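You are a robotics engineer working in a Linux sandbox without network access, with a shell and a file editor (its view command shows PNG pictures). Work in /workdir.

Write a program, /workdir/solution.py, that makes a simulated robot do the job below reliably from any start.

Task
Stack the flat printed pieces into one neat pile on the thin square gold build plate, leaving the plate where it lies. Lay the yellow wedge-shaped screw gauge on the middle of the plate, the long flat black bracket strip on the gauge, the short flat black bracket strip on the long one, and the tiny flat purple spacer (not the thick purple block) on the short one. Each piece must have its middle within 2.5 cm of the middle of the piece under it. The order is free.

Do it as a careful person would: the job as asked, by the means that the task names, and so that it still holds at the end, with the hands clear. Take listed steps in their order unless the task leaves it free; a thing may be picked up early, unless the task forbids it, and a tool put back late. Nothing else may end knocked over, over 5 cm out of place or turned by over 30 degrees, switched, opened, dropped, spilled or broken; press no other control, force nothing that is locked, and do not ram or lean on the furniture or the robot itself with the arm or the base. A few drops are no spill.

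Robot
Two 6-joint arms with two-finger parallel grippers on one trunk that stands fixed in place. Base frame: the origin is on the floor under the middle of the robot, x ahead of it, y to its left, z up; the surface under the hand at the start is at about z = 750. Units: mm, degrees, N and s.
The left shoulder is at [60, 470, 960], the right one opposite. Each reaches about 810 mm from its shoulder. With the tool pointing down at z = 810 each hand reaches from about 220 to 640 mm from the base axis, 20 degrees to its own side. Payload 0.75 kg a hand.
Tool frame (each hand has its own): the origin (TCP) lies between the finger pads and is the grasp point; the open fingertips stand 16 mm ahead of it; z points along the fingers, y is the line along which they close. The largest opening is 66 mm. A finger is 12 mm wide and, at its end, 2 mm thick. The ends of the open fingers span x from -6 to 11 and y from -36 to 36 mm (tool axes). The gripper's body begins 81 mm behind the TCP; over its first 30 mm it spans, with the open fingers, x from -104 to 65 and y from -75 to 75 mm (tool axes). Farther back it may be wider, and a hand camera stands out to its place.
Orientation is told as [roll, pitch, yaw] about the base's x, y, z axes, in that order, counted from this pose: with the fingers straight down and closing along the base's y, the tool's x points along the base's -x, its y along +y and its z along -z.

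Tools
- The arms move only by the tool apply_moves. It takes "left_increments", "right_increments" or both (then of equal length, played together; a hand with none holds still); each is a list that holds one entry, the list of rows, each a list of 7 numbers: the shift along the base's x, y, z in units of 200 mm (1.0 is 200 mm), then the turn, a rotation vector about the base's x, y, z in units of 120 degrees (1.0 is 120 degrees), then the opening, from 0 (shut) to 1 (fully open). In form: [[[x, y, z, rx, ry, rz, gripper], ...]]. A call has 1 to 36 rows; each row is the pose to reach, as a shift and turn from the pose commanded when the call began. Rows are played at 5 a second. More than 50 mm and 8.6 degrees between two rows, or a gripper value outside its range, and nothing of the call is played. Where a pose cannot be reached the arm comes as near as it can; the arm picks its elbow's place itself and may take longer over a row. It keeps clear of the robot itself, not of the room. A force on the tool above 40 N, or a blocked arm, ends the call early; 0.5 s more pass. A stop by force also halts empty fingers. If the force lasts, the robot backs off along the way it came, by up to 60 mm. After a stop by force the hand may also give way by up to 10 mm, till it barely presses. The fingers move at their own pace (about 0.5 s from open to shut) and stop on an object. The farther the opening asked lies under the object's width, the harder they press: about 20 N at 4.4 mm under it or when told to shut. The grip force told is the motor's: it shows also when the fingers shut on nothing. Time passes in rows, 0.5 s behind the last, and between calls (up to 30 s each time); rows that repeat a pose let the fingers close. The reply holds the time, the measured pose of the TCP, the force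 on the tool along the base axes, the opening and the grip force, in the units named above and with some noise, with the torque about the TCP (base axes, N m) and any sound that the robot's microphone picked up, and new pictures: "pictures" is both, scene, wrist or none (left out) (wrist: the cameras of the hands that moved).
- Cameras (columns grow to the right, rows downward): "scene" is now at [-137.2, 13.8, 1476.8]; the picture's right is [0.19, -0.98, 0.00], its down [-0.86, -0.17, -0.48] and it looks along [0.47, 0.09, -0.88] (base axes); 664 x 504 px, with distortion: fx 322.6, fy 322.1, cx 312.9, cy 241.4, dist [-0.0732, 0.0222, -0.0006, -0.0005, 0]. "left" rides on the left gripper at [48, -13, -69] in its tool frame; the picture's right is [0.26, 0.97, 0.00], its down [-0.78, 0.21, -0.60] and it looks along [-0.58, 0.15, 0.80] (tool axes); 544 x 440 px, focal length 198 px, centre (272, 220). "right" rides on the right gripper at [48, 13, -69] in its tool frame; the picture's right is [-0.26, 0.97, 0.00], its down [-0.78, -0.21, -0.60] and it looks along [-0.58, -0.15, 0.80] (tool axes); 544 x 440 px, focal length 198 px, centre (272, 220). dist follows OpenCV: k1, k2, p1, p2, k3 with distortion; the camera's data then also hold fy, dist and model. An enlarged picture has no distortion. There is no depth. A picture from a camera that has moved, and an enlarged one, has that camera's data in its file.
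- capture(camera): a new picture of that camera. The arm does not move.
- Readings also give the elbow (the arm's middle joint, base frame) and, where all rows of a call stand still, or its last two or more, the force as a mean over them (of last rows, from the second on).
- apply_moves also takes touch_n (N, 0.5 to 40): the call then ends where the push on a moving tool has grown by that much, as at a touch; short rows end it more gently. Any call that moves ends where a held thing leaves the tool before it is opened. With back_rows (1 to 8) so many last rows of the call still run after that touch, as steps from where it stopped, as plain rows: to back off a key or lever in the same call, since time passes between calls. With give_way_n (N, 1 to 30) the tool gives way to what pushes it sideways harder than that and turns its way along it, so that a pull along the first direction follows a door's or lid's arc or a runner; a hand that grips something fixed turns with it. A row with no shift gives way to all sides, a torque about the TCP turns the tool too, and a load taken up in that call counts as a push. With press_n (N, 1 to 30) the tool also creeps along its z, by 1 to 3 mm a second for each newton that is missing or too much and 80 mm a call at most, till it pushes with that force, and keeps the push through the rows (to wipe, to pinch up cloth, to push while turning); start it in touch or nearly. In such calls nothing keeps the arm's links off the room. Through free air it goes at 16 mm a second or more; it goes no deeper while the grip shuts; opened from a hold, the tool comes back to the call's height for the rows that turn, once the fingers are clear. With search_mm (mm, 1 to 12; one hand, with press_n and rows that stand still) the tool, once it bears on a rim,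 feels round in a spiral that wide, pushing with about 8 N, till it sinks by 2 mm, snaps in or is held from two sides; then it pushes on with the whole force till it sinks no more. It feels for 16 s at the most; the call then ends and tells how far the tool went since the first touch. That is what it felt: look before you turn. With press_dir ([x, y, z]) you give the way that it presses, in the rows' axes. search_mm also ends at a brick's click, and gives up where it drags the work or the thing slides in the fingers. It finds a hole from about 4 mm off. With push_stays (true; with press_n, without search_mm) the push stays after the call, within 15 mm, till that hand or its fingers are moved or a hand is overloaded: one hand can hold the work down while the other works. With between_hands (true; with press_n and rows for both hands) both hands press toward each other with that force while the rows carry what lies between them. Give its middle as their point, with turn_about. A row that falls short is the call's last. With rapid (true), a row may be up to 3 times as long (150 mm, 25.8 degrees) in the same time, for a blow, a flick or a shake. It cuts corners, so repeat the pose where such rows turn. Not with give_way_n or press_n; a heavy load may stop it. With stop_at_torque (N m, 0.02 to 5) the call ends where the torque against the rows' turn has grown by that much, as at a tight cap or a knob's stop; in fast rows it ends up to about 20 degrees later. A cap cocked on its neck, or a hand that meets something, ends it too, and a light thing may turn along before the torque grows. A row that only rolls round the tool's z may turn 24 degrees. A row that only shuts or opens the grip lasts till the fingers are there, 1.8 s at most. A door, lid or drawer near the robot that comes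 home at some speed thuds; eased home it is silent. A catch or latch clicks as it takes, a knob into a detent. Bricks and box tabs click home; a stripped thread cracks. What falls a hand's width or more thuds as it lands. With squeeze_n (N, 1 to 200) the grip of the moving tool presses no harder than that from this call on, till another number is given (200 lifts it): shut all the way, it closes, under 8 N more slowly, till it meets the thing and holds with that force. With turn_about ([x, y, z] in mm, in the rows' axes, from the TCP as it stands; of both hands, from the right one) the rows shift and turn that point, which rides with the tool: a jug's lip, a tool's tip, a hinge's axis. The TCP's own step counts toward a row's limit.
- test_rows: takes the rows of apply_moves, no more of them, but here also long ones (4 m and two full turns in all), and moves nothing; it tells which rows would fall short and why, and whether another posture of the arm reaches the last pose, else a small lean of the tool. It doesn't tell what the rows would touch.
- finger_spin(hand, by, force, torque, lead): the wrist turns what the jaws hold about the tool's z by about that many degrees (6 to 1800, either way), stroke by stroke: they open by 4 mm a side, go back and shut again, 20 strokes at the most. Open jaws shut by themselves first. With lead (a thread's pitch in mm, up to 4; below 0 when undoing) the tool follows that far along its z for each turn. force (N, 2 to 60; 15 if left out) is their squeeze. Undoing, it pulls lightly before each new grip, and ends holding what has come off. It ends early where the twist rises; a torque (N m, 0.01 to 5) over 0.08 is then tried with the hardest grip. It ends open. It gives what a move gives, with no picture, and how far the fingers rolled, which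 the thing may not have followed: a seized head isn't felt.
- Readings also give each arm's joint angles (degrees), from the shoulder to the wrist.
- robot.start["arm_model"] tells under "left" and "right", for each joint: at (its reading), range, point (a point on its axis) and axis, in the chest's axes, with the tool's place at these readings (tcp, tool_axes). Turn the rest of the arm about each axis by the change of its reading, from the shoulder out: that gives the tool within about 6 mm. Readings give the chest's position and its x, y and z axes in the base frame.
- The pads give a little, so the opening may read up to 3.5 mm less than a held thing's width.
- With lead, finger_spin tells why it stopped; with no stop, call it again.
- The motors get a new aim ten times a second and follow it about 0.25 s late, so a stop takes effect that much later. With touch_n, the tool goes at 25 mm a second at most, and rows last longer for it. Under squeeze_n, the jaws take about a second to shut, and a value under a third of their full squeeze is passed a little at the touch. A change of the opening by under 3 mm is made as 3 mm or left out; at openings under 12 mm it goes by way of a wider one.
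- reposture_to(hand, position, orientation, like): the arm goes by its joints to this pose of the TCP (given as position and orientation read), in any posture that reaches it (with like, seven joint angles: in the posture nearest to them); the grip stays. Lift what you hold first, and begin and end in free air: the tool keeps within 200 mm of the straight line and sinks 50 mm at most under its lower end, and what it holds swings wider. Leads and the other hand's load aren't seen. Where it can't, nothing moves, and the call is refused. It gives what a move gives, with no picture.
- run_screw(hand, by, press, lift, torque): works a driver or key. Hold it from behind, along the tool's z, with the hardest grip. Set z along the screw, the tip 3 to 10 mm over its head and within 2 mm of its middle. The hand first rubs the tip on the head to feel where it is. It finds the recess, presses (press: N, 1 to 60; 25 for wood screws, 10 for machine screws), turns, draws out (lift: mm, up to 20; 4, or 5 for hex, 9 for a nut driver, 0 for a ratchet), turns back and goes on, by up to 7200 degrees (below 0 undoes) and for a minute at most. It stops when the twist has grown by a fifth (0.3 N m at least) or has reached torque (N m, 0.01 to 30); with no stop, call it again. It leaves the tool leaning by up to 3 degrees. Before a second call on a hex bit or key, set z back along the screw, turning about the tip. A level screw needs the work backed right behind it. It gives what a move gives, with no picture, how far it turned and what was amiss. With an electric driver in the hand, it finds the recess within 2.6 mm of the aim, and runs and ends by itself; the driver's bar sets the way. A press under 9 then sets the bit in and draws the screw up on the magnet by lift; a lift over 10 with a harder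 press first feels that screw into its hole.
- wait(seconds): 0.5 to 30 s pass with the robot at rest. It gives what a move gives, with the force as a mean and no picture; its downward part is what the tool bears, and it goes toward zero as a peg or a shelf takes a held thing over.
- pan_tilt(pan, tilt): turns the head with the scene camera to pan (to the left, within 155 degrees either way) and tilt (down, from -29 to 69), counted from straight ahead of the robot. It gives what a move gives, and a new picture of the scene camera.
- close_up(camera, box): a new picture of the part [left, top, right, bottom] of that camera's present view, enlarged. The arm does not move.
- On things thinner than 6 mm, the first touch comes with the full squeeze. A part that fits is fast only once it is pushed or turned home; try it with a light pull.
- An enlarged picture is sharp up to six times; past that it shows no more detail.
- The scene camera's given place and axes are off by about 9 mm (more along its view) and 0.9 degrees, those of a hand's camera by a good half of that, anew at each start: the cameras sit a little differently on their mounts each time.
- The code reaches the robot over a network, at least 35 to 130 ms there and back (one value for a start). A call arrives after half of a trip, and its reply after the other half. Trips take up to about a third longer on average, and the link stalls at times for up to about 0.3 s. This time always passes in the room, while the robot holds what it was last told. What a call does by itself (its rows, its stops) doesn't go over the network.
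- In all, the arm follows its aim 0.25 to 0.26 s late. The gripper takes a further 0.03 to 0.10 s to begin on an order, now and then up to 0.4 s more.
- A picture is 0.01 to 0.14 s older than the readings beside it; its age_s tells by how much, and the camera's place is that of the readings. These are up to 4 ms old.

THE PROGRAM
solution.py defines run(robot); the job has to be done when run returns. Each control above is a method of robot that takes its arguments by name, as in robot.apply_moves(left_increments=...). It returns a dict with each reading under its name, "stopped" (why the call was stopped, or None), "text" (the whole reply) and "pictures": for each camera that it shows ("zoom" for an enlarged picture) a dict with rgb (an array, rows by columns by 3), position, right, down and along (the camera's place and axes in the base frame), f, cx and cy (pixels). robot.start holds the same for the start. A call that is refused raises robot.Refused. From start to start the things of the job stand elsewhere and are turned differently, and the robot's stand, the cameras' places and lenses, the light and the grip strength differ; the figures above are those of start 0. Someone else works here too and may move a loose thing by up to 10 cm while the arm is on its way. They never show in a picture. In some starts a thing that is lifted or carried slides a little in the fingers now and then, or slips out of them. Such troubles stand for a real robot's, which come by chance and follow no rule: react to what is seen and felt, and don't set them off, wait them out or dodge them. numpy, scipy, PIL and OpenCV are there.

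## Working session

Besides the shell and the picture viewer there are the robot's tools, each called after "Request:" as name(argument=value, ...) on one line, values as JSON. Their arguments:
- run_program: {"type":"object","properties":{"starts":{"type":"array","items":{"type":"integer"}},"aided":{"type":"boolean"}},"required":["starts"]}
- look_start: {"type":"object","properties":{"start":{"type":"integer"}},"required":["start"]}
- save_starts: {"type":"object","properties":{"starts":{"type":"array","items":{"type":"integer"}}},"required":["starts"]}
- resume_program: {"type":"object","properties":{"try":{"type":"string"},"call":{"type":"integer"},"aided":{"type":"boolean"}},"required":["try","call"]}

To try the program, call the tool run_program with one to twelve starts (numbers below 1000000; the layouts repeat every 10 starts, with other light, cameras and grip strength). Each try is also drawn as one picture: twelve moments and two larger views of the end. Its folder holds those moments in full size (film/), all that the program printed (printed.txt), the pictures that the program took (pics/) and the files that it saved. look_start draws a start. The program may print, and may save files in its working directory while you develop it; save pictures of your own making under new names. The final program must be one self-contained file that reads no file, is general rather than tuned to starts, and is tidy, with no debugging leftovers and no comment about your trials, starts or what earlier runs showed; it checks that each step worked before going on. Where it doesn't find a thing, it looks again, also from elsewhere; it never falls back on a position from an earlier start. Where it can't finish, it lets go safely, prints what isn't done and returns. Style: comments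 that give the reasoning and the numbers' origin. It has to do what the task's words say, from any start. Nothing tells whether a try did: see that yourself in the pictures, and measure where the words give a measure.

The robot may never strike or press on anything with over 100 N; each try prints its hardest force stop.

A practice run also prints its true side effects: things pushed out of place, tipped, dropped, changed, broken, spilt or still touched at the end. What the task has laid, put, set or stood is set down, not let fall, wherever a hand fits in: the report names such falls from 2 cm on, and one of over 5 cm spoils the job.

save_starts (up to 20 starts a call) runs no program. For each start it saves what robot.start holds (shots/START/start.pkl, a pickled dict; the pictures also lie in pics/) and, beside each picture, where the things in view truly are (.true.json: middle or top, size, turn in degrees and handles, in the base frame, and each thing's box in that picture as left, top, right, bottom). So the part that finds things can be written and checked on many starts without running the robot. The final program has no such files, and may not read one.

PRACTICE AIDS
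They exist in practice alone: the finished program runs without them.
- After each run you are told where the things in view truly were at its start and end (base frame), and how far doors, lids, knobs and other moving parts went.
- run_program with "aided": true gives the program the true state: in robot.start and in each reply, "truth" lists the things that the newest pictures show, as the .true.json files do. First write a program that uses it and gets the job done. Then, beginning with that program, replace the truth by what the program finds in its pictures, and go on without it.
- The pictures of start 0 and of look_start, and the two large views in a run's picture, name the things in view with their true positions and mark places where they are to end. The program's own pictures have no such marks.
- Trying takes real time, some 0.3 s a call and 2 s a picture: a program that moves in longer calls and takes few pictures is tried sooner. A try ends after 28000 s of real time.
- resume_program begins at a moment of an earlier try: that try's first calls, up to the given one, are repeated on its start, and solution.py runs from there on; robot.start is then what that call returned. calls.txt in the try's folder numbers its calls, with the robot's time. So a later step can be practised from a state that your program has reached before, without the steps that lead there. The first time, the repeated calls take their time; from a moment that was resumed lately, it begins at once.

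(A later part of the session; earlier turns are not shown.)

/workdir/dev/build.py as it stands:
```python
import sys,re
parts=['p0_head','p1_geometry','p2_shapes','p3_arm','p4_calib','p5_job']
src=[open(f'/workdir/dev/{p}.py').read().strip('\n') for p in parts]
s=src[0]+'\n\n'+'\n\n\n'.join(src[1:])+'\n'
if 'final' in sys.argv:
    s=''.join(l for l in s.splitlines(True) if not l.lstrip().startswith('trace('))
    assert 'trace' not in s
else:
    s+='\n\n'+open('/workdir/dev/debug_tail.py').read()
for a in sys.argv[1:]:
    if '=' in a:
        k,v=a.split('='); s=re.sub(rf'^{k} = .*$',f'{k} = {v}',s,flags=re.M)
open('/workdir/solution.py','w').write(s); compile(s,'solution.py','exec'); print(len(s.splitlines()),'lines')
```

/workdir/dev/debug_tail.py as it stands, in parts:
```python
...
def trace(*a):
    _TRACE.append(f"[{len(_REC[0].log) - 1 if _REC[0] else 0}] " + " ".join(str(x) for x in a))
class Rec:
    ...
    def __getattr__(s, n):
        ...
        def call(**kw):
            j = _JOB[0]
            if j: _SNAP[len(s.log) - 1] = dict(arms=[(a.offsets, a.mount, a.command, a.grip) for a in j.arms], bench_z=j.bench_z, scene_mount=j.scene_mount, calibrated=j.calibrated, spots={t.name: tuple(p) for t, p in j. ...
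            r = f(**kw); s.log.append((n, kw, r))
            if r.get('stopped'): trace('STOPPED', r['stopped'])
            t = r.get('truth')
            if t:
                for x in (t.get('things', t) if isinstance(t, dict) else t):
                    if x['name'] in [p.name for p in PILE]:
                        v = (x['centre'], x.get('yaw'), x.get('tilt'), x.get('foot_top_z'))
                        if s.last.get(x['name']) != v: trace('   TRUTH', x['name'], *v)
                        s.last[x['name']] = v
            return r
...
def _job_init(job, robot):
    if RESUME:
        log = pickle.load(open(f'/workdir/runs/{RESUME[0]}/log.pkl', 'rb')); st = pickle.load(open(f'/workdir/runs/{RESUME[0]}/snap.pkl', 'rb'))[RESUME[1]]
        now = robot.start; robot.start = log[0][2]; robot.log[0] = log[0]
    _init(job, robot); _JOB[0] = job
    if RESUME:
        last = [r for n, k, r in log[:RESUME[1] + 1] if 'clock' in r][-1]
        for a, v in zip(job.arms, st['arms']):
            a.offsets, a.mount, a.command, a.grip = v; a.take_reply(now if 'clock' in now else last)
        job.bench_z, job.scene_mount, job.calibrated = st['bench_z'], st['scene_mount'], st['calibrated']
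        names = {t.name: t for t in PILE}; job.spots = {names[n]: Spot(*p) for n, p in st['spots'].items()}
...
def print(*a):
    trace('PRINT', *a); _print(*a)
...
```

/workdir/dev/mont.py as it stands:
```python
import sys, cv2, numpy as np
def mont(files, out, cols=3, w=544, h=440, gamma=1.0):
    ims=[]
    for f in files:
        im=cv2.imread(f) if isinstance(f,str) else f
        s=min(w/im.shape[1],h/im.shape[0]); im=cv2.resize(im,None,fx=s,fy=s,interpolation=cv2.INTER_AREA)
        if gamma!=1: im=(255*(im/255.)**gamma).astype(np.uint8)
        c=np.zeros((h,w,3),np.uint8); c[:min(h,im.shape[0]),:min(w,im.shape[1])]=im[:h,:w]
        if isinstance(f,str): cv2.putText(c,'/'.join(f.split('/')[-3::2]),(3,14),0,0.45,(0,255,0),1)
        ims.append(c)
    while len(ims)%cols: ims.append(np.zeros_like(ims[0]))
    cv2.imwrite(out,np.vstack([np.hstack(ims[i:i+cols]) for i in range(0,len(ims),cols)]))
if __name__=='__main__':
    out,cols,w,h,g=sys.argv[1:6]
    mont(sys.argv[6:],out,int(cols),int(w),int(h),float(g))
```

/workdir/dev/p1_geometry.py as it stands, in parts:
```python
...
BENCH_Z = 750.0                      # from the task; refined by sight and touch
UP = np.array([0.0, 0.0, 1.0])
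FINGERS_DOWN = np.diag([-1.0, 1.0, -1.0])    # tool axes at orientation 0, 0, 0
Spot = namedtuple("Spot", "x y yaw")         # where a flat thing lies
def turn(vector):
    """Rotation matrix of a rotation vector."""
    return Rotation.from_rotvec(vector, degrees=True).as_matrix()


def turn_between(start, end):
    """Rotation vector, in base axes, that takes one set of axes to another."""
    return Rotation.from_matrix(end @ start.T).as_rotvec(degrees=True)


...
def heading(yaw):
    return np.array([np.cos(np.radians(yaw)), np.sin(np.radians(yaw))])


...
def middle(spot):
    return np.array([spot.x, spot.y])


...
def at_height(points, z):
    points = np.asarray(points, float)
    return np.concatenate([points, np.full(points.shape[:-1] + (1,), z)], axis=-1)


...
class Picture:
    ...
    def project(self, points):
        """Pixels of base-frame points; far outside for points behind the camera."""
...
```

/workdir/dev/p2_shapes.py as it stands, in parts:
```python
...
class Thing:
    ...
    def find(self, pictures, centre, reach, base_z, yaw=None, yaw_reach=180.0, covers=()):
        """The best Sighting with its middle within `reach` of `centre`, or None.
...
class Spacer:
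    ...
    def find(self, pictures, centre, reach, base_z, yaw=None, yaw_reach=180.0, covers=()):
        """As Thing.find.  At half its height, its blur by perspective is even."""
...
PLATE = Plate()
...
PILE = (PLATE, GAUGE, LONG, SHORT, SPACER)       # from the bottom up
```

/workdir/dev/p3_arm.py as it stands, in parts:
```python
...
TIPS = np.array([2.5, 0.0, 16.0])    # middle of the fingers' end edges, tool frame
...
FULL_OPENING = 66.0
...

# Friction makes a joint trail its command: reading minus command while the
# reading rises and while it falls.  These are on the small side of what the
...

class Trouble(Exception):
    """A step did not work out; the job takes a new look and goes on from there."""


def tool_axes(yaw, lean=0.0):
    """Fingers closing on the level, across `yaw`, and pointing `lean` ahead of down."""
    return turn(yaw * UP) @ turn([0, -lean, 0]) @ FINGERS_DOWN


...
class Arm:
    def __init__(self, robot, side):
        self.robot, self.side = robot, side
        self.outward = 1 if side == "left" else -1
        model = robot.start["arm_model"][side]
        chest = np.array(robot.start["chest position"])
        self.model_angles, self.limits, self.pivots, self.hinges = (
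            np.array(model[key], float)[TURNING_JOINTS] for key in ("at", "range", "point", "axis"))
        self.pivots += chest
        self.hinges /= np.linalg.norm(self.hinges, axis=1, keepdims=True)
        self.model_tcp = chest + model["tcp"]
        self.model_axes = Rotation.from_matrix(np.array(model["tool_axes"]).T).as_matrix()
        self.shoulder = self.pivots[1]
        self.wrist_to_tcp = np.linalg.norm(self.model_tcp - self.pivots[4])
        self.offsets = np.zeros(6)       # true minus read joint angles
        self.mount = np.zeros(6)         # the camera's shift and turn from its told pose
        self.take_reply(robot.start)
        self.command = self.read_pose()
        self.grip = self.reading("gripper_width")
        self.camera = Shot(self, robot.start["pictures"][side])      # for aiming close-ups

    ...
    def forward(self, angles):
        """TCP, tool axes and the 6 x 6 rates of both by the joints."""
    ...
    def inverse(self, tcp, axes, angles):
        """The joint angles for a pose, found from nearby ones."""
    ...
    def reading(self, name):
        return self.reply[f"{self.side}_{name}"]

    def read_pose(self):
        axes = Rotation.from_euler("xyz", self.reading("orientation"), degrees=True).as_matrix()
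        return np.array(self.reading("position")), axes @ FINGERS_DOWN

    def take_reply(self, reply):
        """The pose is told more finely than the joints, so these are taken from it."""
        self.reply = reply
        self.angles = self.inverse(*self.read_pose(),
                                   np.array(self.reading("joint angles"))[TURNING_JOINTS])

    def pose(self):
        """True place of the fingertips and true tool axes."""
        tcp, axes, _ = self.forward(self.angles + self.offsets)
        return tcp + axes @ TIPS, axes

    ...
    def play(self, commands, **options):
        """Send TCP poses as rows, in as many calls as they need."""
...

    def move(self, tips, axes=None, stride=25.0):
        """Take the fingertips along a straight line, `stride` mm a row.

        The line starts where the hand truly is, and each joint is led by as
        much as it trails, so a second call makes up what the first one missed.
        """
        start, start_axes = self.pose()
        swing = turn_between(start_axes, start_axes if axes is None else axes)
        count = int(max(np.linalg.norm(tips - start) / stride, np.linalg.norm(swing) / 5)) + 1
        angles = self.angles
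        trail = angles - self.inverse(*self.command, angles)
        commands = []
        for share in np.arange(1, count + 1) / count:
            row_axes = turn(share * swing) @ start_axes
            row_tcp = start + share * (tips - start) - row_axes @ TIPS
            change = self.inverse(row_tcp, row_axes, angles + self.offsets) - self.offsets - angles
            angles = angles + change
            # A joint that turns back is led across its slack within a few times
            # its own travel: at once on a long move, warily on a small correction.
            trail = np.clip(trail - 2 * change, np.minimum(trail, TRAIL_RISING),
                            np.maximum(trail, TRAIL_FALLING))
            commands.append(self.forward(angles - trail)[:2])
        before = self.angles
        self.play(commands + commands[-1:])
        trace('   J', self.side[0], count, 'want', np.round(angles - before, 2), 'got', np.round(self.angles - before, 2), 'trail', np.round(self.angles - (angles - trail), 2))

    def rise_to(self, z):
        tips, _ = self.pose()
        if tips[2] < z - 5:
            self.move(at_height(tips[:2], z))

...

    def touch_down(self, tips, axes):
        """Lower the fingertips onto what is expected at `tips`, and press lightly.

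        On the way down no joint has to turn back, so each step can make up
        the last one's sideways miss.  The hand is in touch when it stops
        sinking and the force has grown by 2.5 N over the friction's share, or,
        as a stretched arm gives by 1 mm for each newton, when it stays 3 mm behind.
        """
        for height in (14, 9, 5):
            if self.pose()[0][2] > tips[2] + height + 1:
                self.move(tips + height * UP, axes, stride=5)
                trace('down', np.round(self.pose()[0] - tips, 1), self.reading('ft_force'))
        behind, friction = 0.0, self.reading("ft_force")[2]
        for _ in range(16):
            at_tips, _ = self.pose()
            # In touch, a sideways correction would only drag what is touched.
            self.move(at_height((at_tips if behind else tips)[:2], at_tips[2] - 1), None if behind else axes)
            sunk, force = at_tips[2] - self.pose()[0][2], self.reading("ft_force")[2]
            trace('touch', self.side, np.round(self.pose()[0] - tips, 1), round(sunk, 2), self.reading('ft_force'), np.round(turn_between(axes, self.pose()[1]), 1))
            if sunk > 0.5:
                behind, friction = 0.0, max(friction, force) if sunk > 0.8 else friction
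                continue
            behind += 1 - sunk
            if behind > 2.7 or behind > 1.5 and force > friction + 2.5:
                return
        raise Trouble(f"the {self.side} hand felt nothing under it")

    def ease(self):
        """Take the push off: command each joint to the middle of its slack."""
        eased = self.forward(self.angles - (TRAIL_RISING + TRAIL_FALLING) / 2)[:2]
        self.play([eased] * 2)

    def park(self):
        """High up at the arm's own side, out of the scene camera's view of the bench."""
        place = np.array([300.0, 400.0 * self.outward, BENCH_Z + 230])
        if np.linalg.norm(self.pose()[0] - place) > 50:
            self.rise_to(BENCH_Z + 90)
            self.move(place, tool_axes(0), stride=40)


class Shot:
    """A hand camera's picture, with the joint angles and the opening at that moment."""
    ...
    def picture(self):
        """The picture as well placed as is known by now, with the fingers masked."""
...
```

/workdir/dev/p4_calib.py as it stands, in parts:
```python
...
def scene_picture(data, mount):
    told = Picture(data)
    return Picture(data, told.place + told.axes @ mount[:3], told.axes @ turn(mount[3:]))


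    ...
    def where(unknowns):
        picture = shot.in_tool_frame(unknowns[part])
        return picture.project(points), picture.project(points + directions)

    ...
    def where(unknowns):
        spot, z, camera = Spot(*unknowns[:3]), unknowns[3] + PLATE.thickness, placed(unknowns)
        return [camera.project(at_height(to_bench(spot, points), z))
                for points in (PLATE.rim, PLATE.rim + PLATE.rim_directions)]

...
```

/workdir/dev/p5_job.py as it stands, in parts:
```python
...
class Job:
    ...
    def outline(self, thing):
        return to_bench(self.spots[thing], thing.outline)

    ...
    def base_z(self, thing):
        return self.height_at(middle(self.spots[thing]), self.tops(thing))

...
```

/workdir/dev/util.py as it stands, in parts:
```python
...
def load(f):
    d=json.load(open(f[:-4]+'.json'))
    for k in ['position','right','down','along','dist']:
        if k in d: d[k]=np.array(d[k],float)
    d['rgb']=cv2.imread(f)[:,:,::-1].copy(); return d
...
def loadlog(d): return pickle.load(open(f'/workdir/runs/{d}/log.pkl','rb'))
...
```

```bash
cd /workdir; grep -v "   J" runs/006_start3/trace.txt | grep -v "grip screw" | sed 's/np.float64//g; s/array//g' | cut -c1-150 | sed -n 126,146p;  grep -E "TRUTH screw" runs/006_start3/trace.txt | awk '{print $1,$(NF-3),$(NF-2)}' | tr '\n' ';' | cut -c1-1800
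```

```text
[122] touch left [ 1.9 -0.8  3. ] 0.26 [-5.3, 5.9, 3.9] [-0.3 -0.1  0.2]
[123] touch left [ 1.7 -0.6  2.5] 0.49 [-1.9, 4.4, 5.0] [-0.2 -0.1  0.3]
[124] touch left [ 1.4 -0.2  1.4] 1.1 [-1.2, 3.4, 6.0] [-0.1  0.1  0.3]
[125] touch left [ 1.5 -1.2  0.8] 0.6 [1.8, 0.1, 5.9] [-0.3 -0.1  0.3]
[126] touch left [0.2 0.6 0.1] 0.68 [2.5, -3.4, 5.1] [-0.   0.1  0.1]
[127] touch left [-0.4  0.2 -0.5] 0.65 [-0.2, 1.3, 6.0] [ 0.2 -0.2 -0.3]
[128] touch left [-0.6 -1.5 -1.5] 0.97 [-2.9, 2.1, 7.4] [-0.5  0.1  0.4]
[129] touch left [-0.5 -0.7 -1.6] 0.09 [-6.5, 5.4, 7.0] [-0.3  0.2  0.1]
[130] touch left [-0.4 -0.6 -1.6] -0.0 [-8.3, 8.0, 9.6] [-0.2  0.2  0.2]
[131] touch left [-0.3 -0.6 -1.6] 0.0 [-5.9, 4.6, 13.5] [-0.2  0.2  0.2]
[132]    TRUTH screw gauge [280.0, 204.0, 751.0] -92.0 0 [750.0, 753.0]
[132] shut 28.8 23.9 [ 0.6 -0.2 -1.7]
[133] STOPPED stopped in row 5 (left hand): the held thing left the tool; the commanded pose is now the measured one
[133]    TRUTH screw gauge [278.0, 209.0, 751.0] -89.0 0 [750.0, 753.0]
[133] PRINT 2 the left arm was stopped: stopped in row 5 (left hand): the held thing left the tool; the commanded pose is now the measured one
[143] again screw gauge 12 [271.7 205.8 -91.2] 749.2 -> (([272.5, 202.7, -88. ]), (0.65))
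[143] again purple spacer 12 [ 322.1 -230.8    7.1] 749.2 -> (([ 322.1, -230.8,    7.3]), 0.9)
[143] again short flat bracket 12 [406.4 194.9   0.5] 749.2 -> (([406.8, 194.9,   0.6]), (0.94))
[143] again long flat bracket 12 [ 394.8 -283.3    0.4] 749.2 -> (([ 394.7, -283.2,    0.4]), (0.95))
[143] again gold build plate 12 [298.3  -7.  -13.6] 749.2 -> (([298. ,  -6.6, -14.3]), (0.69))
[145] again screw gauge 25 [272.5 202.7 -88. ] 749.2 -> (([271.7, 209.4, -88.1]), (0.79))
[1] -90.0 0;[54] -91.0 1;[55] -91.0 1;[56] -91.0 1;[57] -91.0 1;[58] -90.0 1;[59] -90.0 1;[60] -91.0 1;[61] -91.0 0;[62] -90.0 0;[63] -90.0 1;[64] -90.0 1;[65] -90.0 1;[66] -91.0 1;[67] -91.0 0;[68] -91.0 0;[69] -91.0 0;[71] -91.0 1;[72] -91.0 0;[91] -90.0 0;[92] -90.0 1;[94] -91.0 1;[95] -89.0 1;[96] -90.0 1;[97] -92.0 3;[98] -93.0 2;[99] -93.0 2;[100] -92.0 2;[101] -93.0 2;[102] -93.0 3;[103] -92.0 2;[104] -92.0 2;[105] -93.0 2;[106] -93.0 2;[107] -92.0 1;[110] -92.0 1;[111] -92.0 0;[132] -92.0 0;[133] -89.0 0;[158] -89.0 0;[159] -89.0 0;[161] -89.0 0;[162] -89.0 0;[163] -89.0 1;[164] -89.0 1;[165] -90.0 0;[166] -89.0 0;[167] -89.0 0;[168] -89.0 1;[170] -89.0 1;[171] -89.0 0;[172] -89.0 0;[173] -89.0 0;[174] -89.0 0;[175] -89.0 0;[177] -90.0 0;[196] -90.0 0;[197] -89.0 0;[199] -90.0 0;[200] -89.0 1;[201] -89.0 1;[202] -89.0 0;[203] -89.0 1;[204] -89.0 0;[205] -89.0 1;[206] -89.0 0;[207] -89.0 0;[208] -89.0 0;[209] -89.0 1;[212] -89.0 1;[213] -89.0 0;[230] -86.0 0;[231] -85.0 0;[233] -85.0 0;[234] -85.0 0;[235] -85.0 0;[236] -85.0 1;[237] -85.0 0;[238] -85.0 0;[239] -85.0 0;[240] -85.0 0;[241] -85.0 0;[242] -85.0 0;[243] -85.0 0;[244] -85.0 0;[245] -85.0 0;[248] -86.0 0;[249] -86.0 0;
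```

```bash
cd /workdir/dev; python3 - <<'E'
s=open('p3_arm.py').read()
old=s[s.index('# Friction makes a joint trail'):s.index('class Trouble')]
s=s.replace(old,'''# Friction holds a joint still till its command is this far ahead of it.  These
# are on the small side of what the joints show, so that leading them by as
# much does not overshoot.
SLACK = np.array([0.2, 0.85, 0.45, 0.35, 0.3, 0.35])


''')
s=s.replace('''        self.command = self.read_pose()
        self.grip''','''        self.command = self.read_pose()
        self.lead = np.zeros(6)          # where each joint's command stands within its slack
        self.grip''')
old=s[s.index('    def move('):s.index('    def rise_to(')]
s=s.replace(old,'''    def move(self, tips, axes=None, stride=25.0):
        """Take the fingertips along a straight line, `stride` mm a row.

        The line starts where the hand truly is, and each joint is led by as
        much as it trails, so a second call makes up what the first one missed.
        """
        start, start_axes = self.pose()
        swing = turn_between(start_axes, start_axes if axes is None else axes)
        count = int(max(np.linalg.norm(tips - start) / stride, np.linalg.norm(swing) / 5)) + 1
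        angles = first_angles = self.angles
        lead = self.lead
        sag = self.inverse(*self.command, angles) - lead - angles
        commands = []
        for share in np.arange(1, count + 1) / count:
            row_axes = turn(share * swing) @ start_axes
            row_tcp = start + share * (tips - start) - row_axes @ TIPS
            change = self.inverse(row_tcp, row_axes, angles + self.offsets) - self.offsets - angles
            angles = angles + change
            # A joint that turns back is led across its slack within a few times
            # its own travel: at once on a long move, warily on a small correction.
            lead = np.clip(lead + 2 * change, -SLACK, SLACK)
            commands.append(self.forward(angles + sag + lead)[:2])
        self.play(commands + commands[-1:])
        trace('   J', self.side[0], count, 'want', np.round(angles - first_angles, 2), 'got', np.round(self.angles - first_angles, 2), 'trail', np.round(self.angles - (angles + sag + lead), 2))
        # A joint that has just turned is at the end of its slack.
        turned = self.angles - first_angles
        self.lead = np.clip(lead + angles - self.angles, -SLACK, SLACK)
        self.lead = np.where((np.abs(turned) > 0.2) & (turned * change > 0), np.sign(turned) * SLACK, self.lead)

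''')
old=s[s.index('    def touch_down('):s.index('    def park(')]
new='''    def touch_down(self, tips, axes):
        """Lower the fingertips onto what is expected at `tips`, and press lightly.

        On the way down no joint has to turn back, so each step can make up
        the last one's sideways miss.  The hand is in touch when it stops
        sinking and the force has grown by 2.5 N over the friction's share, or,
        as a stretched arm gives by 1 mm for each newton, when it stays 3 mm behind.
        """
        for height in (14, 9, 5, 3):
            if self.pose()[0][2] > tips[2] + height + 1:
                self.move(tips + height * UP, axes, stride=5)
                trace('down', np.round(self.pose()[0] - tips, 1), self.reading('ft_force'))
        behind, friction = 0.0, self.reading("ft_force")[2]
        self.free_command = self.command
        for _ in range(16):
            at_tips, _ = self.pose()
            # In touch, a sideways correction would only drag what is touched.
            self.move(at_height((at_tips if behind else tips)[:2], at_tips[2] - 1), None if behind else axes)
            sunk, force = at_tips[2] - self.pose()[0][2], self.reading("ft_force")[2]
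            trace('touch', self.side, np.round(self.pose()[0] - tips, 1), round(sunk, 2), self.reading('ft_force'), np.round(turn_between(axes, self.pose()[1]), 1))
            if sunk > 0.4:
                behind, friction, self.free_command = 0.0, min(force, friction + 0.5), self.command
                continue
            behind += 1 - sunk
            if behind > 2.7 or force > friction + 3 or behind > 1.5 and force > friction + 2:
                return
        raise Trouble(f"the {self.side} hand felt nothing under it")

    def ease(self):
        """After touch_down, take the push off: back to the last command that still sank,
        and the shoulder, which does the lowering, across most of its slack."""
        angles = self.inverse(*self.free_command, self.angles)
        angles[1] -= 1.5 * SLACK[1]
        self.lead[1] = -0.5 * SLACK[1]
        self.play([self.forward(angles)[:2]] * 2)

'''
s=s.replace(old,new)
s=s.replace('''        self.lead = np.zeros(6)  ''','''        self.free_command = self.command
        self.lead = np.zeros(6)  ''')
open('p3_arm.py','w').write(s)
s=open('debug_tail.py').read()
s=s.replace("(a.offsets, a.mount, a.command, a.grip)","(a.offsets, a.mount, a.command, a.grip, a.lead.copy(), a.free_command)").replace("a.offsets, a.mount, a.command, a.grip = v","a.offsets, a.mount, a.command, a.grip, a.lead, a.free_command = v")
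open('debug_tail.py','w').write(s)
E
python3 build.py ATTEMPTS=4
cat > tr.sh <<'E'
#!/bin/bash
# usage: tr.sh run [grep -E pattern] 
grep -v "   J" /workdir/runs/$1/trace.txt | sed 's/np.float64//g; s/array//g; s/flat bracket//; s/screw //; s/purple //' | tr -s ' ' | grep -E "${2:-.}" | cut -c1-${3:-170}
E
chmod +x tr.sh
```

```text
1347 lines
```

Request:
run_program(starts=[0,5], aided=true)

```text
start 0: the program ran to its end; ended at 254 s after 174 calls; force stops 0; side effects: screw gauge is still touched; picture: runs/007_start0/film.png
truly, at the start (base frame, mm): screw gauge middle [270.0, 208.0, 751.0], turned -90.0 degrees; gold build plate middle [323.0, -11.0, 751.0], turned 148.0 degrees; long flat bracket middle [283.0, -177.0, 751.0], turned 0.0 degrees; short flat bracket middle [390.0, 284.0, 751.0], turned 0.0 degrees; purple spacer middle [260.0, -290.0, 753.0], turned -50.0 degrees; sanding block middle [520.0, 170.0, 765.0], turned -86.0 degrees; kitchen scale tare button middle [511.0, -208.0, 769.0], slid to -0.0 (shut 0.0, open 2.0); brass brush middle [547.0, 320.0, 756.0], turned -5.0 degrees; sponge middle [520.0, 20.0, 766.0]; kitchen scale middle [595.0, -150.0, 759.0], turned -88.0 degrees; pliers middle [487.0, -372.0, 758.0], turned -86.0 degrees; short hex key middle [663.0, 218.0, 751.0], turned -102.0 degrees; press handle middle [621.0, -370.0, 954.0], slid to -0.0 (shut 0.0, open 58.0); lab beaker middle [670.0, 90.0, 797.0], turned -90.0 degrees; iron's lead middle [669.0, -326.0, 972.0]; long hex key middle [709.0, 264.0, 751.0], turned -65.0 degrees
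truly, at the end (base frame, mm): screw gauge middle [351.0, 20.0, 777.0], turned -40.0 degrees; gold build plate middle [323.0, -11.0, 751.0], turned 148.0 degrees; long flat bracket middle [283.0, -177.0, 751.0], turned 0.0 degrees; short flat bracket middle [390.0, 284.0, 751.0], turned 0.0 degrees; purple spacer middle [260.0, -290.0, 753.0], turned -50.0 degrees; sponge middle [520.0, 20.0, 766.0]; sanding block middle [520.0, 170.0, 765.0], turned -86.0 degrees; kitchen scale middle [595.0, -150.0, 759.0], turned -88.0 degrees; pliers middle [487.0, -372.0, 758.0], turned -86.0 degrees; press handle middle [621.0, -370.0, 954.0], slid to -0.0 (shut 0.0, open 58.0); lab beaker middle [670.0, 90.0, 797.0], turned -90.0 degrees; printed cup middle [690.0, -10.0, 785.0], turned -90.0 degrees; printed block middle [550.0, -510.0, 760.0], turned -90.0 degrees; short hex key middle [663.0, 218.0, 751.0], turned -102.0 degrees; iron's lead middle [669.0, -326.0, 972.0]; glue stick middle [495.0, -640.0, 798.0], turned -90.0 degrees
truly, parts that move: kitchen scale tare button slides from 0 (shut) to 2 (open) mm: -0 at the start, -0 to -0 on the way, -0 at the end; press handle slides from 0 (shut) to 58 (open) mm: -0 at the start, -0 to -0 on the way, -0 at the end; insert press switch turns from -12 (shut) to 12 (open) degrees: -12 at the start, -12 to -12 on the way, -12 at the end
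Taking a new look: the gold build plate is not where it was.
Taking a new look: the gold build plate is not where it was.
Taking a new look: the gold build plate is not where it was.
Taking a new look: the gold build plate is not where it was.
Not done: still to be laid are screw gauge, long flat bracket, short flat bracket, purple spacer

start 5: the program ran to its end; ended at 0 s after 4 calls; force stops 0; side effects: none; picture: runs/007_start5/film.png
truly, at the start (base frame, mm): screw gauge middle [396.0, 195.0, 751.0], turned -90.0 degrees; gold build plate middle [352.0, 0.0, 751.0], turned -87.0 degrees; long flat bracket middle [326.0, -318.0, 751.0], turned 0.0 degrees; short flat bracket middle [398.0, 125.0, 751.0], turned 0.0 degrees; purple spacer middle [384.0, -156.0, 753.0], turned 1.0 degrees; sanding block middle [520.0, 120.0, 765.0], turned -86.0 degrees; sponge middle [520.0, -30.0, 766.0]; kitchen scale tare button middle [511.0, -258.0, 769.0], slid to -0.0 (shut 0.0, open 2.0); kitchen scale middle [595.0, -200.0, 759.0], turned -88.0 degrees; brass brush middle [547.0, 270.0, 756.0], turned -5.0 degrees; pliers middle [487.0, -422.0, 758.0], turned -86.0 degrees; press handle middle [621.0, -420.0, 954.0], slid to -0.0 (shut 0.0, open 58.0); lab beaker middle [670.0, 40.0, 797.0], turned -90.0 degrees; iron's lead middle [669.0, -376.0, 972.0]; short hex key middle [663.0, 168.0, 751.0], turned -102.0 degrees; printed cup middle [690.0, -60.0, 785.0], turned -90.0 degrees
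truly, at the end (base frame, mm): screw gauge middle [396.0, 195.0, 751.0], turned -90.0 degrees; gold build plate middle [352.0, 0.0, 751.0], turned -87.0 degrees; long flat bracket middle [326.0, -318.0, 751.0], turned 0.0 degrees; short flat bracket middle [398.0, 125.0, 751.0], turned 0.0 degrees; purple spacer middle [384.0, -156.0, 753.0], turned 1.0 degrees; sanding block middle [520.0, 120.0, 765.0], turned -86.0 degrees; sponge middle [520.0, -30.0, 766.0]; kitchen scale tare button middle [511.0, -258.0, 769.0], slid to -0.0 (shut 0.0, open 2.0); kitchen scale middle [595.0, -200.0, 759.0], turned -88.0 degrees; brass brush middle [547.0, 270.0, 756.0], turned -5.0 degrees; pliers middle [487.0, -422.0, 758.0], turned -86.0 degrees; press handle middle [621.0, -420.0, 954.0], slid to -0.0 (shut 0.0, open 58.0); lab beaker middle [670.0, 40.0, 797.0], turned -90.0 degrees; iron's lead middle [669.0, -376.0, 972.0]; short hex key middle [663.0, 168.0, 751.0], turned -102.0 degrees; printed cup middle [690.0, -60.0, 785.0], turned -90.0 degrees
truly, parts that move: kitchen scale tare button slides from 0 (shut) to 2 (open) mm: -0 at the start, -0 to -0 on the way, -0 at the end; press handle slides from 0 (shut) to 58 (open) mm: -0 at the start, -0 to -0 on the way, -0 at the end
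Taking a new look: 1.0015151515151515 is not a number from 0 to 1.
Taking a new look: 1.0015151515151515 is not a number from 0 to 1.
Taking a new look: 1.0015151515151515 is not a number from 0 to 1.
Taking a new look: 1.0015151515151515 is not a number from 0 to 1.
Not done: still to be laid are screw gauge, long flat bracket, short flat bracket, purple spacer
```

```bash
cd /workdir; dev/tr.sh 007_start0 | sed -n 16,85p;  grep "   J" runs/007_start0/trace.txt | sed -n 14,34p | tr -s ' '
```

```text
[37] grip gauge left [ 0.1 -0.4 9. ] ((28.75), 6.0, 0, (-32.269718540920564))
[39] again gauge 25 [265.7 203.1 -89.6] 748.7 -> (([264.1, 208.8, -90.2]), (0.88))
[39] grip gauge left [ 0.1 -0.4 9. ] ((28.75), 6.0, 0, (-32.269718540920564))
[41] again gauge 12 [264.1 208.8 -90.2] 748.7 -> (([263.9, 209.1, -90.1]), (0.88))
[42] down [-0.7 0.6 13.8] [3.2, -2.1, 5.1]
[43] down [ 0.3 -0.7 9.1] [3.2, -3.8, 5.6]
[44] down [-1.5 1.2 4.5] [-7.1, 7.2, 4.6]
[45] down [-1.4 1.5 2.6] [-8.7, 8.0, 5.0]
[46] touch left [ 0.4 -0.3 2.5] 0.17 [-4.7, 5.3, 5.3] [-0. -0.1 -0.1]
[47] touch left [ 0.5 -0.1 0.8] 1.71 [-6.1, 6.4, 5.7] [ 0. -0. -0.1]
[48] touch left [ 0.8 -1.8 0.4] 0.32 [-1.9, 1.6, 5.2] [-0.3 -0.1 -0.1]
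[49] touch left [ 0.6 -1.6 0. ] 0.42 [-0.7, 1.1, 8.6] [-0.4 -0. 0. ]
[50] touch left [ 0.9 -1.5 -0. ] 0.07 [2.8, -4.6, 8.0] [-0.3 -0.2 0. ]
[51] touch left [ 1.5 -1.4 0. ] -0.05 [5.5, -5.1, 15.5] [-0.5 -0.5 -0. ]
[52] TRUTH gauge [268.0, 207.0, 752.0] -90.0 0 [750.0, 753.0]
[52] shut 29.7 19.6 [-1.8 -2.4 -0.2]
[53] TRUTH gauge [272.0, 215.0, 777.0] -90.0 1 [775.0, 779.0]
[53] hold 29.4 [265.5 214.9 774. ]
[54] TRUTH gauge [347.0, 18.0, 772.0] -41.0 1 [770.0, 774.0]
[54] hold 29.4 [344.7 9. 767.8]
[55] in hand (([-1.9, 0.5, -1.2]), (0.58))
[55] again gold build plate 15 [325.2 -12.8 57.7] 748.7 -> None
[55] PRINT Taking a new look: the gold build plate is not where it was.
[56] TRUTH gauge [277.0, 203.0, 775.0] -91.0 1 [773.0, 777.0]
[57] TRUTH gauge [272.0, 210.0, 767.0] -91.0 0 [765.0, 769.0]
[57] down [ 1.5 0.6 15.6] [7.1, -6.1, -0.6]
[58] TRUTH gauge [268.0, 208.0, 762.0] -91.0 0 [760.0, 763.0]
[58] down [-2. -0.6 10.3] [-3.2, 4.2, 5.7]
[59] TRUTH gauge [270.0, 209.0, 756.0] -91.0 1 [754.0, 758.0]
[59] down [-0.2 -0.4 4.8] [-9.1, 8.0, 5.4]
[60] TRUTH gauge [273.0, 208.0, 756.0] -91.0 0 [754.0, 758.0]
[60] down [ 2.4 -1. 4.5] [2.8, -2.9, 6.3]
[61] TRUTH gauge [269.0, 208.0, 755.0] -91.0 0 [753.0, 756.0]
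[61] touch left [-1.1 -1.3 3.3] 1.27 [3.3, -3.5, 5.9] [-0.1 0. 0.1]
[62] TRUTH gauge [270.0, 210.0, 753.0] -91.0 0 [752.0, 755.0]
[62] touch left [-0.6 1.3 2.1] 1.11 [2.3, -4.1, 5.2] [0.1 0.2 0.2]
[63] TRUTH gauge [270.0, 210.0, 752.0] -91.0 0 [750.0, 753.0]
[63] touch left [-0.5 1. -0.1] 2.2 [-4.9, 4.2, 6.6] [ 0.1 0.1 -0.1]
[64] TRUTH gauge [271.0, 209.0, 751.0] -91.0 0 [750.0, 753.0]
[64] touch left [0.5 0.1 0.1] -0.19 [-5.7, 7.4, 8.5] [ 0. 0.1 -0.1]
[65] touch left [ 0.7 -0.2 0.2] -0.02 [-6.3, 8.3, 11.8] [ 0. -0. -0.1]
[66] TRUTH gauge [272.0, 208.0, 752.0] -91.0 0 [750.0, 753.0]
[66] eased [ 1.3 -1.1 0.1] 29.4
[67] TRUTH gauge [272.0, 208.0, 751.0] -91.0 0 [750.0, 753.0]
[67] opened [ 1.4 -0.9 0.2]
[68] risen [ 0. 1.1 14.9]
[78] again gauge 12 [0 0 0] 748.7 -> None
[78] again spacer 12 [ 262.5 -288. 130. ] 748.7 -> (([ 262.6, -288. , 129.8]), 0.89)
[78] again short 12 [395.2 284.7 0. ] 748.7 -> (([395.4, 284.6, -0.3]), (0.92))
[78] again long 12 [ 285.8 -175.3 -0.3] 748.7 -> (([ 285.7, -175.4, -0.3]), (0.91))
[78] again gold build plate 12 [325.2 -12.8 57.7] 748.7 -> (([324.5, -12.7, 57.6]), (0.89))
[78] anywhere gauge (([267.6, 203.1, -91.2]), (0.63))
[78] grip gauge left [ 0.1 -0.4 9. ] ((28.75), 6.0, 0, (-32.41759321450937))
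[80] again gauge 25 [267.6 203.1 -91.2] 748.7 -> (([265.8, 209.2, -91.6]), (0.9))
[80] grip gauge left [ 0.1 -0.4 9. ] ((28.75), 6.0, 0, (-32.41759321450937))
[82] again gauge 12 [265.8 209.2 -91.6] 748.7 -> (([265.9, 209. , -92. ]), (0.87))
[83] down [-0.6 -0.4 14.1] [3.6, -1.9, 6.3]
[84] down [-1.4 1.6 7.9] [-4.7, 3.4, 4.9]
[85] down [0.1 2.1 4.7] [-5.8, 7.8, 5.7]
[86] down [-0.8 -2.5 4. ] [-1.7, 4.2, 5.8]
[87] touch left [ 1. -0. 3.6] 0.4 [-5.2, 4.9, 3.9] [ 0. -0.4 -0.5]
[88] touch left [-1.1 0.9 2.2] 1.45 [-4.6, 4.8, 5.0] [0.1 0.5 0.7]
[89] touch left [ 1.4 -0.9 0.9] 1.26 [-2.0, 3.0, 5.6] [-0.1 -0.5 -0.7]
[90] touch left [-0.4 -2.4 0.7] 0.21 [-0.3, -1.4, 4.1] [-0.5 0. 0.4]
[91] touch left [-0.7 -1.8 0.1] 0.6 [-3.2, -0.1, 6.8] [-0.4 0.1 0.4]
[92] touch left [ 0.7 -0.8 0.2] -0.07 [-2.4, -0.9, 9.2] [-0.2 -0.3 0.2]
[93] TRUTH gauge [272.0, 208.0, 752.0] -92.0 0 [750.0, 753.0]
[93] shut 29.4 20.3 [-0.3 -0.8 -0.2]
[94] TRUTH gauge [274.0, 212.0, 777.0] -92.0 0 [775.0, 779.0]
[94] hold 29.4 [267.1 212.4 773.9]
[40] J l 4 want [ 0.16 7.1 2.59 -0.92 -9.85 0.27] got [ 0.19 7.03 2.63 -0.97 -9.87 -0.32] trail [-0.81 -1.33 0.03 1.7 0.8 -1.98]
[42] J l 2 want [-0.03 1.34 0.17 0.04 -1.45 0.65] got [ 0.01 1.31 0.28 0.02 -1.43 0.53] trail [-0.71 -1.36 0.13 1.59 0.82 -2.1 ]
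[43] J l 1 want [-0.04 0.86 -0.05 0.02 -0.91 0.12] got [-0. 0.7 0.21 0.02 -1.5 0.22] trail [-0.59 -1.52 0.5 1.55 0.23 -2. ]
[44] J l 1 want [-0.04 0.83 -0.23 0. -0.11 -0.1 ] got [ 0.02 0.82 -0.03 0.01 -0.03 0.01] trail [-0.45 -1.53 1.16 1.56 0.31 -1.69]
[45] J l 1 want [-0.06 0.34 -0.19 -0.01 -0.43 -0.11] got [-0.02 0.43 -0.21 -0.05 0.1 0.03] trail [-0.4 -1.44 1.13 1.54 0.84 -1.33]
[46] J l 1 want [-0.04 0.15 0.04 0.04 -0.77 -0.14] got [-0.04 0.03 -0.01 -0.01 -0.68 -0.16] trail [-0.39 -1.56 1.01 1.41 0.93 -1.32]
[47] J l 1 want [-0. 0.17 0. -0. -0.17 0. ] got [-0.03 0.32 -0.06 -0.05 -0.17 0.01] trail [-0.42 -1.41 0.94 1.36 0.93 -1.31]
[48] J l 1 want [ 0.02 0.12 0.11 0.1 -0.24 0.01] got [ 0.02 0.07 -0.03 0.32 -0.4 -0.26] trail [-0.46 -1.46 0.57 1.37 0.77 -1.6 ]
[49] J l 1 want [ 0. 0.17 0. 0. -0.17 -0. ] got [-0.04 0.06 0.02 0.17 -0.04 -0.08] trail [-0.51 -1.57 0.58 1.54 0.9 -1.68]
[50] J l 1 want [ 0.04 0.11 0.12 -0.38 0.07 0.36] got [ 0.05 -0.01 0.05 -0.31 -0.13 0.3 ] trail [-0.59 -1.7 0.27 2.14 0.56 -2.05]
[51] J l 1 want [ 0. 0.17 0. 0. -0.17 -0. ] got [ 0.02 -0.12 0.22 -0.31 -0.41 0.27] trail [-0.57 -1.98 0.48 1.83 0.66 -1.79]
[53] J l 4 want [-0.51 -4.79 -0.18 -0.02 4.97 -0.48] got [-1.01 -4.25 -0.32 -0.99 5.69 -0.48] trail [-0.52 0.22 0.88 1.39 0.77 -1.4 ]
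[54] J l 10 want [ 6.03 32.64 -63.01 0.79 29.84 54.53] got [ 6.79 32.35 -60.59 0.06 27.28 56.39] trail [-0.16 -1.78 3.3 -0.04 -1.8 -0.24]
[56] J l 10 want [ -6.18 -31.18 60.4 0.67 -28.78 -56.09] got [ -6.91 -30.67 58.08 2.05 -26.75 -57.74] trail [-0.48 0.43 0.08 1.34 0.83 -1.19]
[57] J l 3 want [ 0.72 0.34 2.39 -1.38 -2.95 1.66] got [ 0.45 -0.06 2.62 -1.37 -3.2 0.98] trail [-1.15 -0.64 0.31 2.06 0.58 -2.56]
[58] J l 2 want [ 0.27 1.23 -0.18 -0.01 -0.63 0.67] got [ 0.81 0.88 0.07 -0.56 -0.62 1.34] trail [-0.61 -1.61 0.91 1.51 0.59 -1.89]
[59] J l 2 want [-0.54 1.02 -0.21 0.54 -0.71 -0.67] got [-0.69 1.17 -0.46 1.14 -0.4 -1.04] trail [-0.37 -1.46 0.97 1.41 0.9 -1.57]
[60] J l 1 want [ 0.15 0.18 0.25 -0.59 -0.66 0.38] got [ 0.11 0.06 -0.02 -1.09 -0.56 0.59] trail [-0.72 -1.58 0.19 1.61 1. -2.06]
[61] J l 1 want [ 0.04 0.04 0.27 0.49 -0.01 -0.21] got [ 0.28 0.1 0.23 0.6 -0.09 0.08] trail [-0.53 -1.52 0.03 1.02 0.92 -1.33]
[62] J l 1 want [-0.24 0.15 0.05 -0.11 -0.14 -0.3 ] got [-0.34 0.09 0.21 0.02 -0.07 -0.26] trail [-0.22 -1.65 0.19 1.36 1.07 -1.3 ]
[63] J l 1 want [ 0.1 0.25 -0.16 -0.13 -0.27 -0.03] got [ 0.06 0.4 -0.03 -0.13 -0.4 -0.15] trail [-0.45 -1.5 0.64 1.62 0.95 -1.41]
```

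```bash
cd /workdir/dev; cat > off.py <<'E'
import time, sys, pickle
sys.path.insert(0,'/workdir/dev')
from util import loadlog, mont, rpy, truth, zooms
import numpy as np; np.set_printoptions(suppress=True, linewidth=200, precision=2)
VERB=[True]
def trace(*a):
    if VERB[0]: print(*a)
for f in ['p1_geometry','p2_shapes','p3_arm','p4_calib','p5_job']: exec(compile(open('/workdir/dev/'+f+'.py').read(),f,'exec'))
class Fake: pass
_C={}
def restore(run, call):
    """job as it was just before `call`, and the picture that call returned"""
    if run not in _C: _C.clear(); _C[run]=loadlog(run), pickle.load(open(f'/workdir/runs/{run}/snap.pkl','rb'))
    log,snap=_C[run]; st=snap[call-1]; rb=Fake(); rb.start=log[0][2]; job=Job(rb)
    last=[r for n,k,r in log[:call] if 'clock' in r][-1]
    for a,v in zip(job.arms,st['arms']): a.offsets,a.mount,a.command,a.grip=v[:4]; a.take_reply(last)
    job.bench_z,job.scene_mount=st['bench_z'],st['scene_mount']
    names={t.name:t for t in PILE}; job.spots={names[n]:Spot(*p) for n,p in st['spots'].items()}
    n,kw,r=log[call]; pic=None
    if n in('close_up','capture'):
        data=list(r['pictures'].values())[0]
        pic=scene_picture(data,job.scene_mount) if kw['camera']=='scene' else Shot(job.arms[kw['camera']=='right'],data).picture()
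    return job,pic,log
def draw(pic,job=None,things=(),gamma=.6,extra=()):
    im=(255*(pic.rgb[:,:,::-1]/255)**gamma).astype(np.uint8).copy()
    cv2.drawContours(im,cv2.findContours(pic.hidden,cv2.RETR_LIST,cv2.CHAIN_APPROX_NONE)[0],-1,(0,0,255),1)
    for t in things:
        for p in pic.project(at_height(job.outline(t),job.base_z(t)+t.thickness)): cv2.circle(im,tuple(int(v) for v in np.round(p)),2,(0,255,0),-1)
    for P in extra:
        for p in pic.project(P): cv2.circle(im,tuple(int(v) for v in np.round(p)),2,(255,0,255),-1)
    return im
E
cat > /tmp/a.py <<'E'
exec(open('/workdir/dev/off.py').read())
job,pic,log=restore('007_start0',55)
PLATE.sure=-1
print(PLATE.find([pic],middle(job.spots[PLATE]),15,job.bench_z,57.7,25))
mont([draw(pic,job,[PLATE])],'/workdir/dev/m.png',1,544,440)
E
python3 /tmp/a.py
```

```text
Sighting(spot=Spot(x=np.float64(326.7987073148743), y=np.float64(-12.68232692404672), yaw=np.float64(58.20185409311476)), quality=0.0)
```

View /workdir/dev/m.png

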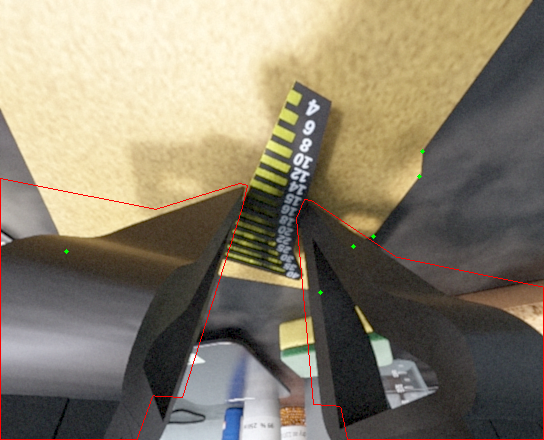

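```bash
cd /workdir/dev; python3 - <<'E'
s=open('p3_arm.py').read()
s=s.replace('''        self.grip = self.reading("gripper_width")
''','''        self.grip = FULL_OPENING
''')
open('p3_arm.py','w').write(s)
E
cat > e2.py <<'E'
def _run(robot):
    job=Job(robot)
    for arm in job.arms:
        place=np.array([300.0, 400.0 * arm.outward, BENCH_Z + 246])
        r=robot.reposture_to(hand=arm.side, position=place.tolist(), orientation=[0,0,0], like=list(arm.reading('joint angles')))
        trace(r['text'][:150], r['stopped'], [k for k in r if len(k)>30])
        arm.take_reply(r); arm.command=(place, FINGERS_DOWN)
        trace('after', arm.reading('position'), arm.reading('orientation'), np.round(arm.angles-arm.inverse(*arm.command,arm.angles),2))
        for r_,yaw in [(330,-60),(450,0),(570,0),(570,-50)]:
            base=arm.shoulder[:2]+r_*heading(-50*arm.outward)
            for d,dz,dy in [(0,80,0),(0,40,0),(0,60,0),(-15,50,8),(0,40,0)]:
                arm.move(at_height(base+d*np.array([1,1*arm.outward]),750+dz),tool_axes((yaw+dy)*arm.outward),stride=40)
                trace('pos',arm.side,r_,yaw,dz,np.round(arm.pose()[0]-at_height(base+d*np.array([1,1*arm.outward]),750+dz),1))
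        arm.park()
E
python3 build.py "EXPERIMENT='e2'"
```

```text
1347 lines
```

Request:
run_program(starts=[0], aided=true)

```text
start 0: the program ran to its end; ended at 26 s after 18 calls; force stops 0; side effects: none; picture: runs/008_start0/film.png
truly, at the start (base frame, mm): screw gauge middle [270.0, 208.0, 751.0], turned -90.0 degrees; gold build plate middle [323.0, -11.0, 751.0], turned 148.0 degrees; long flat bracket middle [283.0, -177.0, 751.0], turned 0.0 degrees; short flat bracket middle [390.0, 284.0, 751.0], turned 0.0 degrees; purple spacer middle [260.0, -290.0, 753.0], turned -50.0 degrees; sanding block middle [520.0, 170.0, 765.0], turned -86.0 degrees; kitchen scale tare button middle [511.0, -208.0, 769.0], slid to -0.0 (shut 0.0, open 2.0); brass brush middle [547.0, 320.0, 756.0], turned -5.0 degrees; sponge middle [520.0, 20.0, 766.0]; kitchen scale middle [595.0, -150.0, 759.0], turned -88.0 degrees; pliers middle [487.0, -372.0, 758.0], turned -86.0 degrees; short hex key middle [663.0, 218.0, 751.0], turned -102.0 degrees; press handle middle [621.0, -370.0, 954.0], slid to -0.0 (shut 0.0, open 58.0); lab beaker middle [670.0, 90.0, 797.0], turned -90.0 degrees; iron's lead middle [669.0, -326.0, 972.0]; long hex key middle [709.0, 264.0, 751.0], turned -65.0 degrees
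truly, at the end (base frame, mm): screw gauge middle [270.0, 208.0, 751.0], turned -90.0 degrees; gold build plate middle [323.0, -11.0, 751.0], turned 148.0 degrees; long flat bracket middle [283.0, -177.0, 751.0], turned 0.0 degrees; short flat bracket middle [390.0, 284.0, 751.0], turned 0.0 degrees; purple spacer middle [260.0, -290.0, 753.0], turned -50.0 degrees; sponge middle [520.0, 20.0, 766.0]; sanding block middle [520.0, 170.0, 765.0], turned -86.0 degrees; kitchen scale middle [595.0, -150.0, 759.0], turned -88.0 degrees; lab beaker middle [670.0, 90.0, 797.0], turned -90.0 degrees; kitchen scale tare button middle [511.0, -208.0, 769.0], slid to -0.0 (shut 0.0, open 2.0); printed cup middle [690.0, -10.0, 785.0], turned -90.0 degrees; short hex key middle [663.0, 218.0, 751.0], turned -102.0 degrees; brass brush middle [547.0, 320.0, 756.0], turned -5.0 degrees; alcohol bottle middle [750.0, -130.0, 834.0], turned -90.0 degrees; pliers middle [487.0, -372.0, 758.0], turned -86.0 degrees; lid middle [750.0, -130.0, 913.0], turned -90.0 degrees
truly, parts that move: kitchen scale tare button slides from 0 (shut) to 2 (open) mm: -0 at the start, -0 to -0 on the way, -0 at the end; press handle slides from 0 (shut) to 58 (open) mm: -0 at the start, -0 to -0 on the way, -0 at the end
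  ~~~~~~~~~^^^^^^^^^^^^^^^^^^^^^^^^^^
  File "solution.py", line 681, in play
    self.take_reply(self.robot.apply_moves(**{f"{self.side}_increments": [rows]}, **options))
                    ~~~~~~~~~~~~~~~~~~~~~~^^^^^^^^^^^^^^^^^^^^^^^^^^^^^^^^^^^^^^^^^^^^^^^^^^
  File "solution.py", line 1307, in call
    r = f(**kw); s.log.append((n, kw, r))
           ~~~~~~~~~~~~^^
Refused: row 1 steps farther than a row can; nothing moved
```

```bash
cd /workdir; grep -v TRUTH runs/008_start0/trace.txt | tr -s ' ' | sed 's/ want \[\(.*\)\] got.*trail/ want [\1] trail/' | awk '/ J /{printf "%s ",$0; next} /pos/{$1="";$2="";$3=""; print; next} {print}' | cut -c1-190 | head -60
```

```text
[1] clock: 1.6
   991.3]
left_orientation: [0.2, 1.2, -0.1]
left_ft_force: [11.4, -4.3, 5.0]
left_wrist_torque: [0.01, 0.34, 0. None []
[1] after [300.9, 398.8, 991.3] [0.2, 1.2, -0.1] [ 0.09 1.28 -0.17 0.15 0.11 -0.04]
[2] J l 12 want [ 33.75 27.56 0.23 -0.17 -29. -26.1 ] trail [-0.09 -0.04 0.92 -0.17 0.14 0.17]    330 -60 80 [-0.3 3.1 0.2]
[3] J l 2 want [-0.02 6.24 1.12 0.66 -7.27 0.14] trail [-0.08 -0.05 -0.06 -0.24 0.19 -0.02]    330 -60 40 [-0.8 -1.2 0.3]
[4] J l 1 want [ 0.03 -2.99 -0.67 -0.63 3.69 -0.09] trail [-0.04 1.92 0.48 0.36 0.08 -0.02]    330 -60 60 [ 0.1 -0.1 -0.2]
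[5] J l 2 want [ 3.5 1.56 0.19 0.11 -2.14 11.72] trail [-0.33 -0.01 -0.14 -0.04 0.45 -0.73]    330 -60 50 [ 3.5 -1.6 2.2]
[6] J l 2 want [ -3.31 1.39 1.16 0.16 -1.86 -11.53] trail [ 0.3 0.19 -0.28 -0.21 0.24 0.6 ]    330 -60 40 [-1.8 -0.4 -1.6]
[7] J l 12 want [ -0.56 12.24 -31.58 -0.07 19.21 59.01] trail [-0.01 0.08 0.87 -0.04 -0.23 -0.62]    450 0 80 [ 0.6 3. -0.3]
[8] J l 1 want [ 0.31 4.26 1.41 -0.02 -5.95 0.52] trail [-0.33 -0.01 0.02 0.05 0.06 -0.47]    450 0 40 [ 0.1 -1.4 0.5]
[9] J l 1 want [-0.08 -2.06 -0.76 -0.05 3.18 -0.15] trail [-0.01 2.27 0.81 0.08 -0.16 0.12]    450 0 60 [-2.2 1.1 -4.1]
[10] J l 2 want [ 2.49 0.78 -0.07 0.09 -1.58 10.34] trail [-0.1 0.42 0.52 -0.17 0.3 0.1 ]    450 0 50 [ 0.7 -3.6 3.6]
[11] J l 2 want [ -2.88 1.09 1.17 0.06 -1.53 -11.21] trail [ 0.12 0.37 -0.36 -0.05 0.18 0.22]    450 0 40 [1. 0.3 0.3]
[12] J l 4 want [ 0.24 21.02 -48.1 -0.17 27.24 0.65] trail [-0.26 0.32 1.14 0.35 -0.26 -0.38]    570 0 80 [-2.4 2.2 -2.6]
[13] J l 1 want [-0.02 2.63 2.18 -0.06 -5.51 -0.11] trail [-0.16 0.51 -0.41 0.24 0.6 -0.13]    570 0 40 [ 1.3 -1.1 1.4]
[14] J l 1 want [-0.06 -1.6 -0.51 0.24 2.3 -0.02] trail [-0.01 2.63 1.19 -0.09 -0.34 -0.1 ]    570 0 60 [-2.7 2. -7.7]
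[15] J l 2 want [ 2.07 0.84 -1.19 -0.13 -0.42 10.1 ] trail [-0.02 0.38 0.74 -0.04 0.24 -0.2 ]    570 0 50 [ 1.1 -4. 8.1]
[16] J l 2 want [ -2.33 0.74 2.09 0.21 -1.78 -10.27] trail [ 0.13 0.21 0.35 -0.03 -0.28 0.34]    570 0 40 [ 0.7 0.7 -0.9]
[17] J l 11 want [ 0.45 -2.13 -3.84 -0.46 6.16 -49.63] trail [-0.09 3.04 0.72 0.07 -0.17 0.41]    570 -50 80 [-1.5 2.5 -8.4]
[17] Traceback (most recent call last):
 File "solution.py", line 1342, in run
 try: _run(robot)
 ~~~~^^^^^^^
 File "<string>", line 12, in _run
 File "solution.py", line 709, in move
 self.play(commands + commands[-1:])
 ~~~~~~~~~^^^^^^^^^^^^^^^^^^^^^^^^^^
 File "solution.py", line 681, in play
 self.take_reply(self.robot.apply_moves(**{f"{self.side}_increments": [rows]}, **options))
 ~~~~~~~~~~~~~~~~~~~~~~^^^^^^^^^^^^^^^^^^^^^^^^^^^^^^^^^^^^^^^^^^^^^^^^^^
 File "solution.py", line 1307, in call
 r = f(**kw); s.log.append((n, kw, r))
 ~~~~~~~~~~~~^^
Refused: row 1 steps farther than a row can; nothing moved

[17] real time 33 clock 25.8
```

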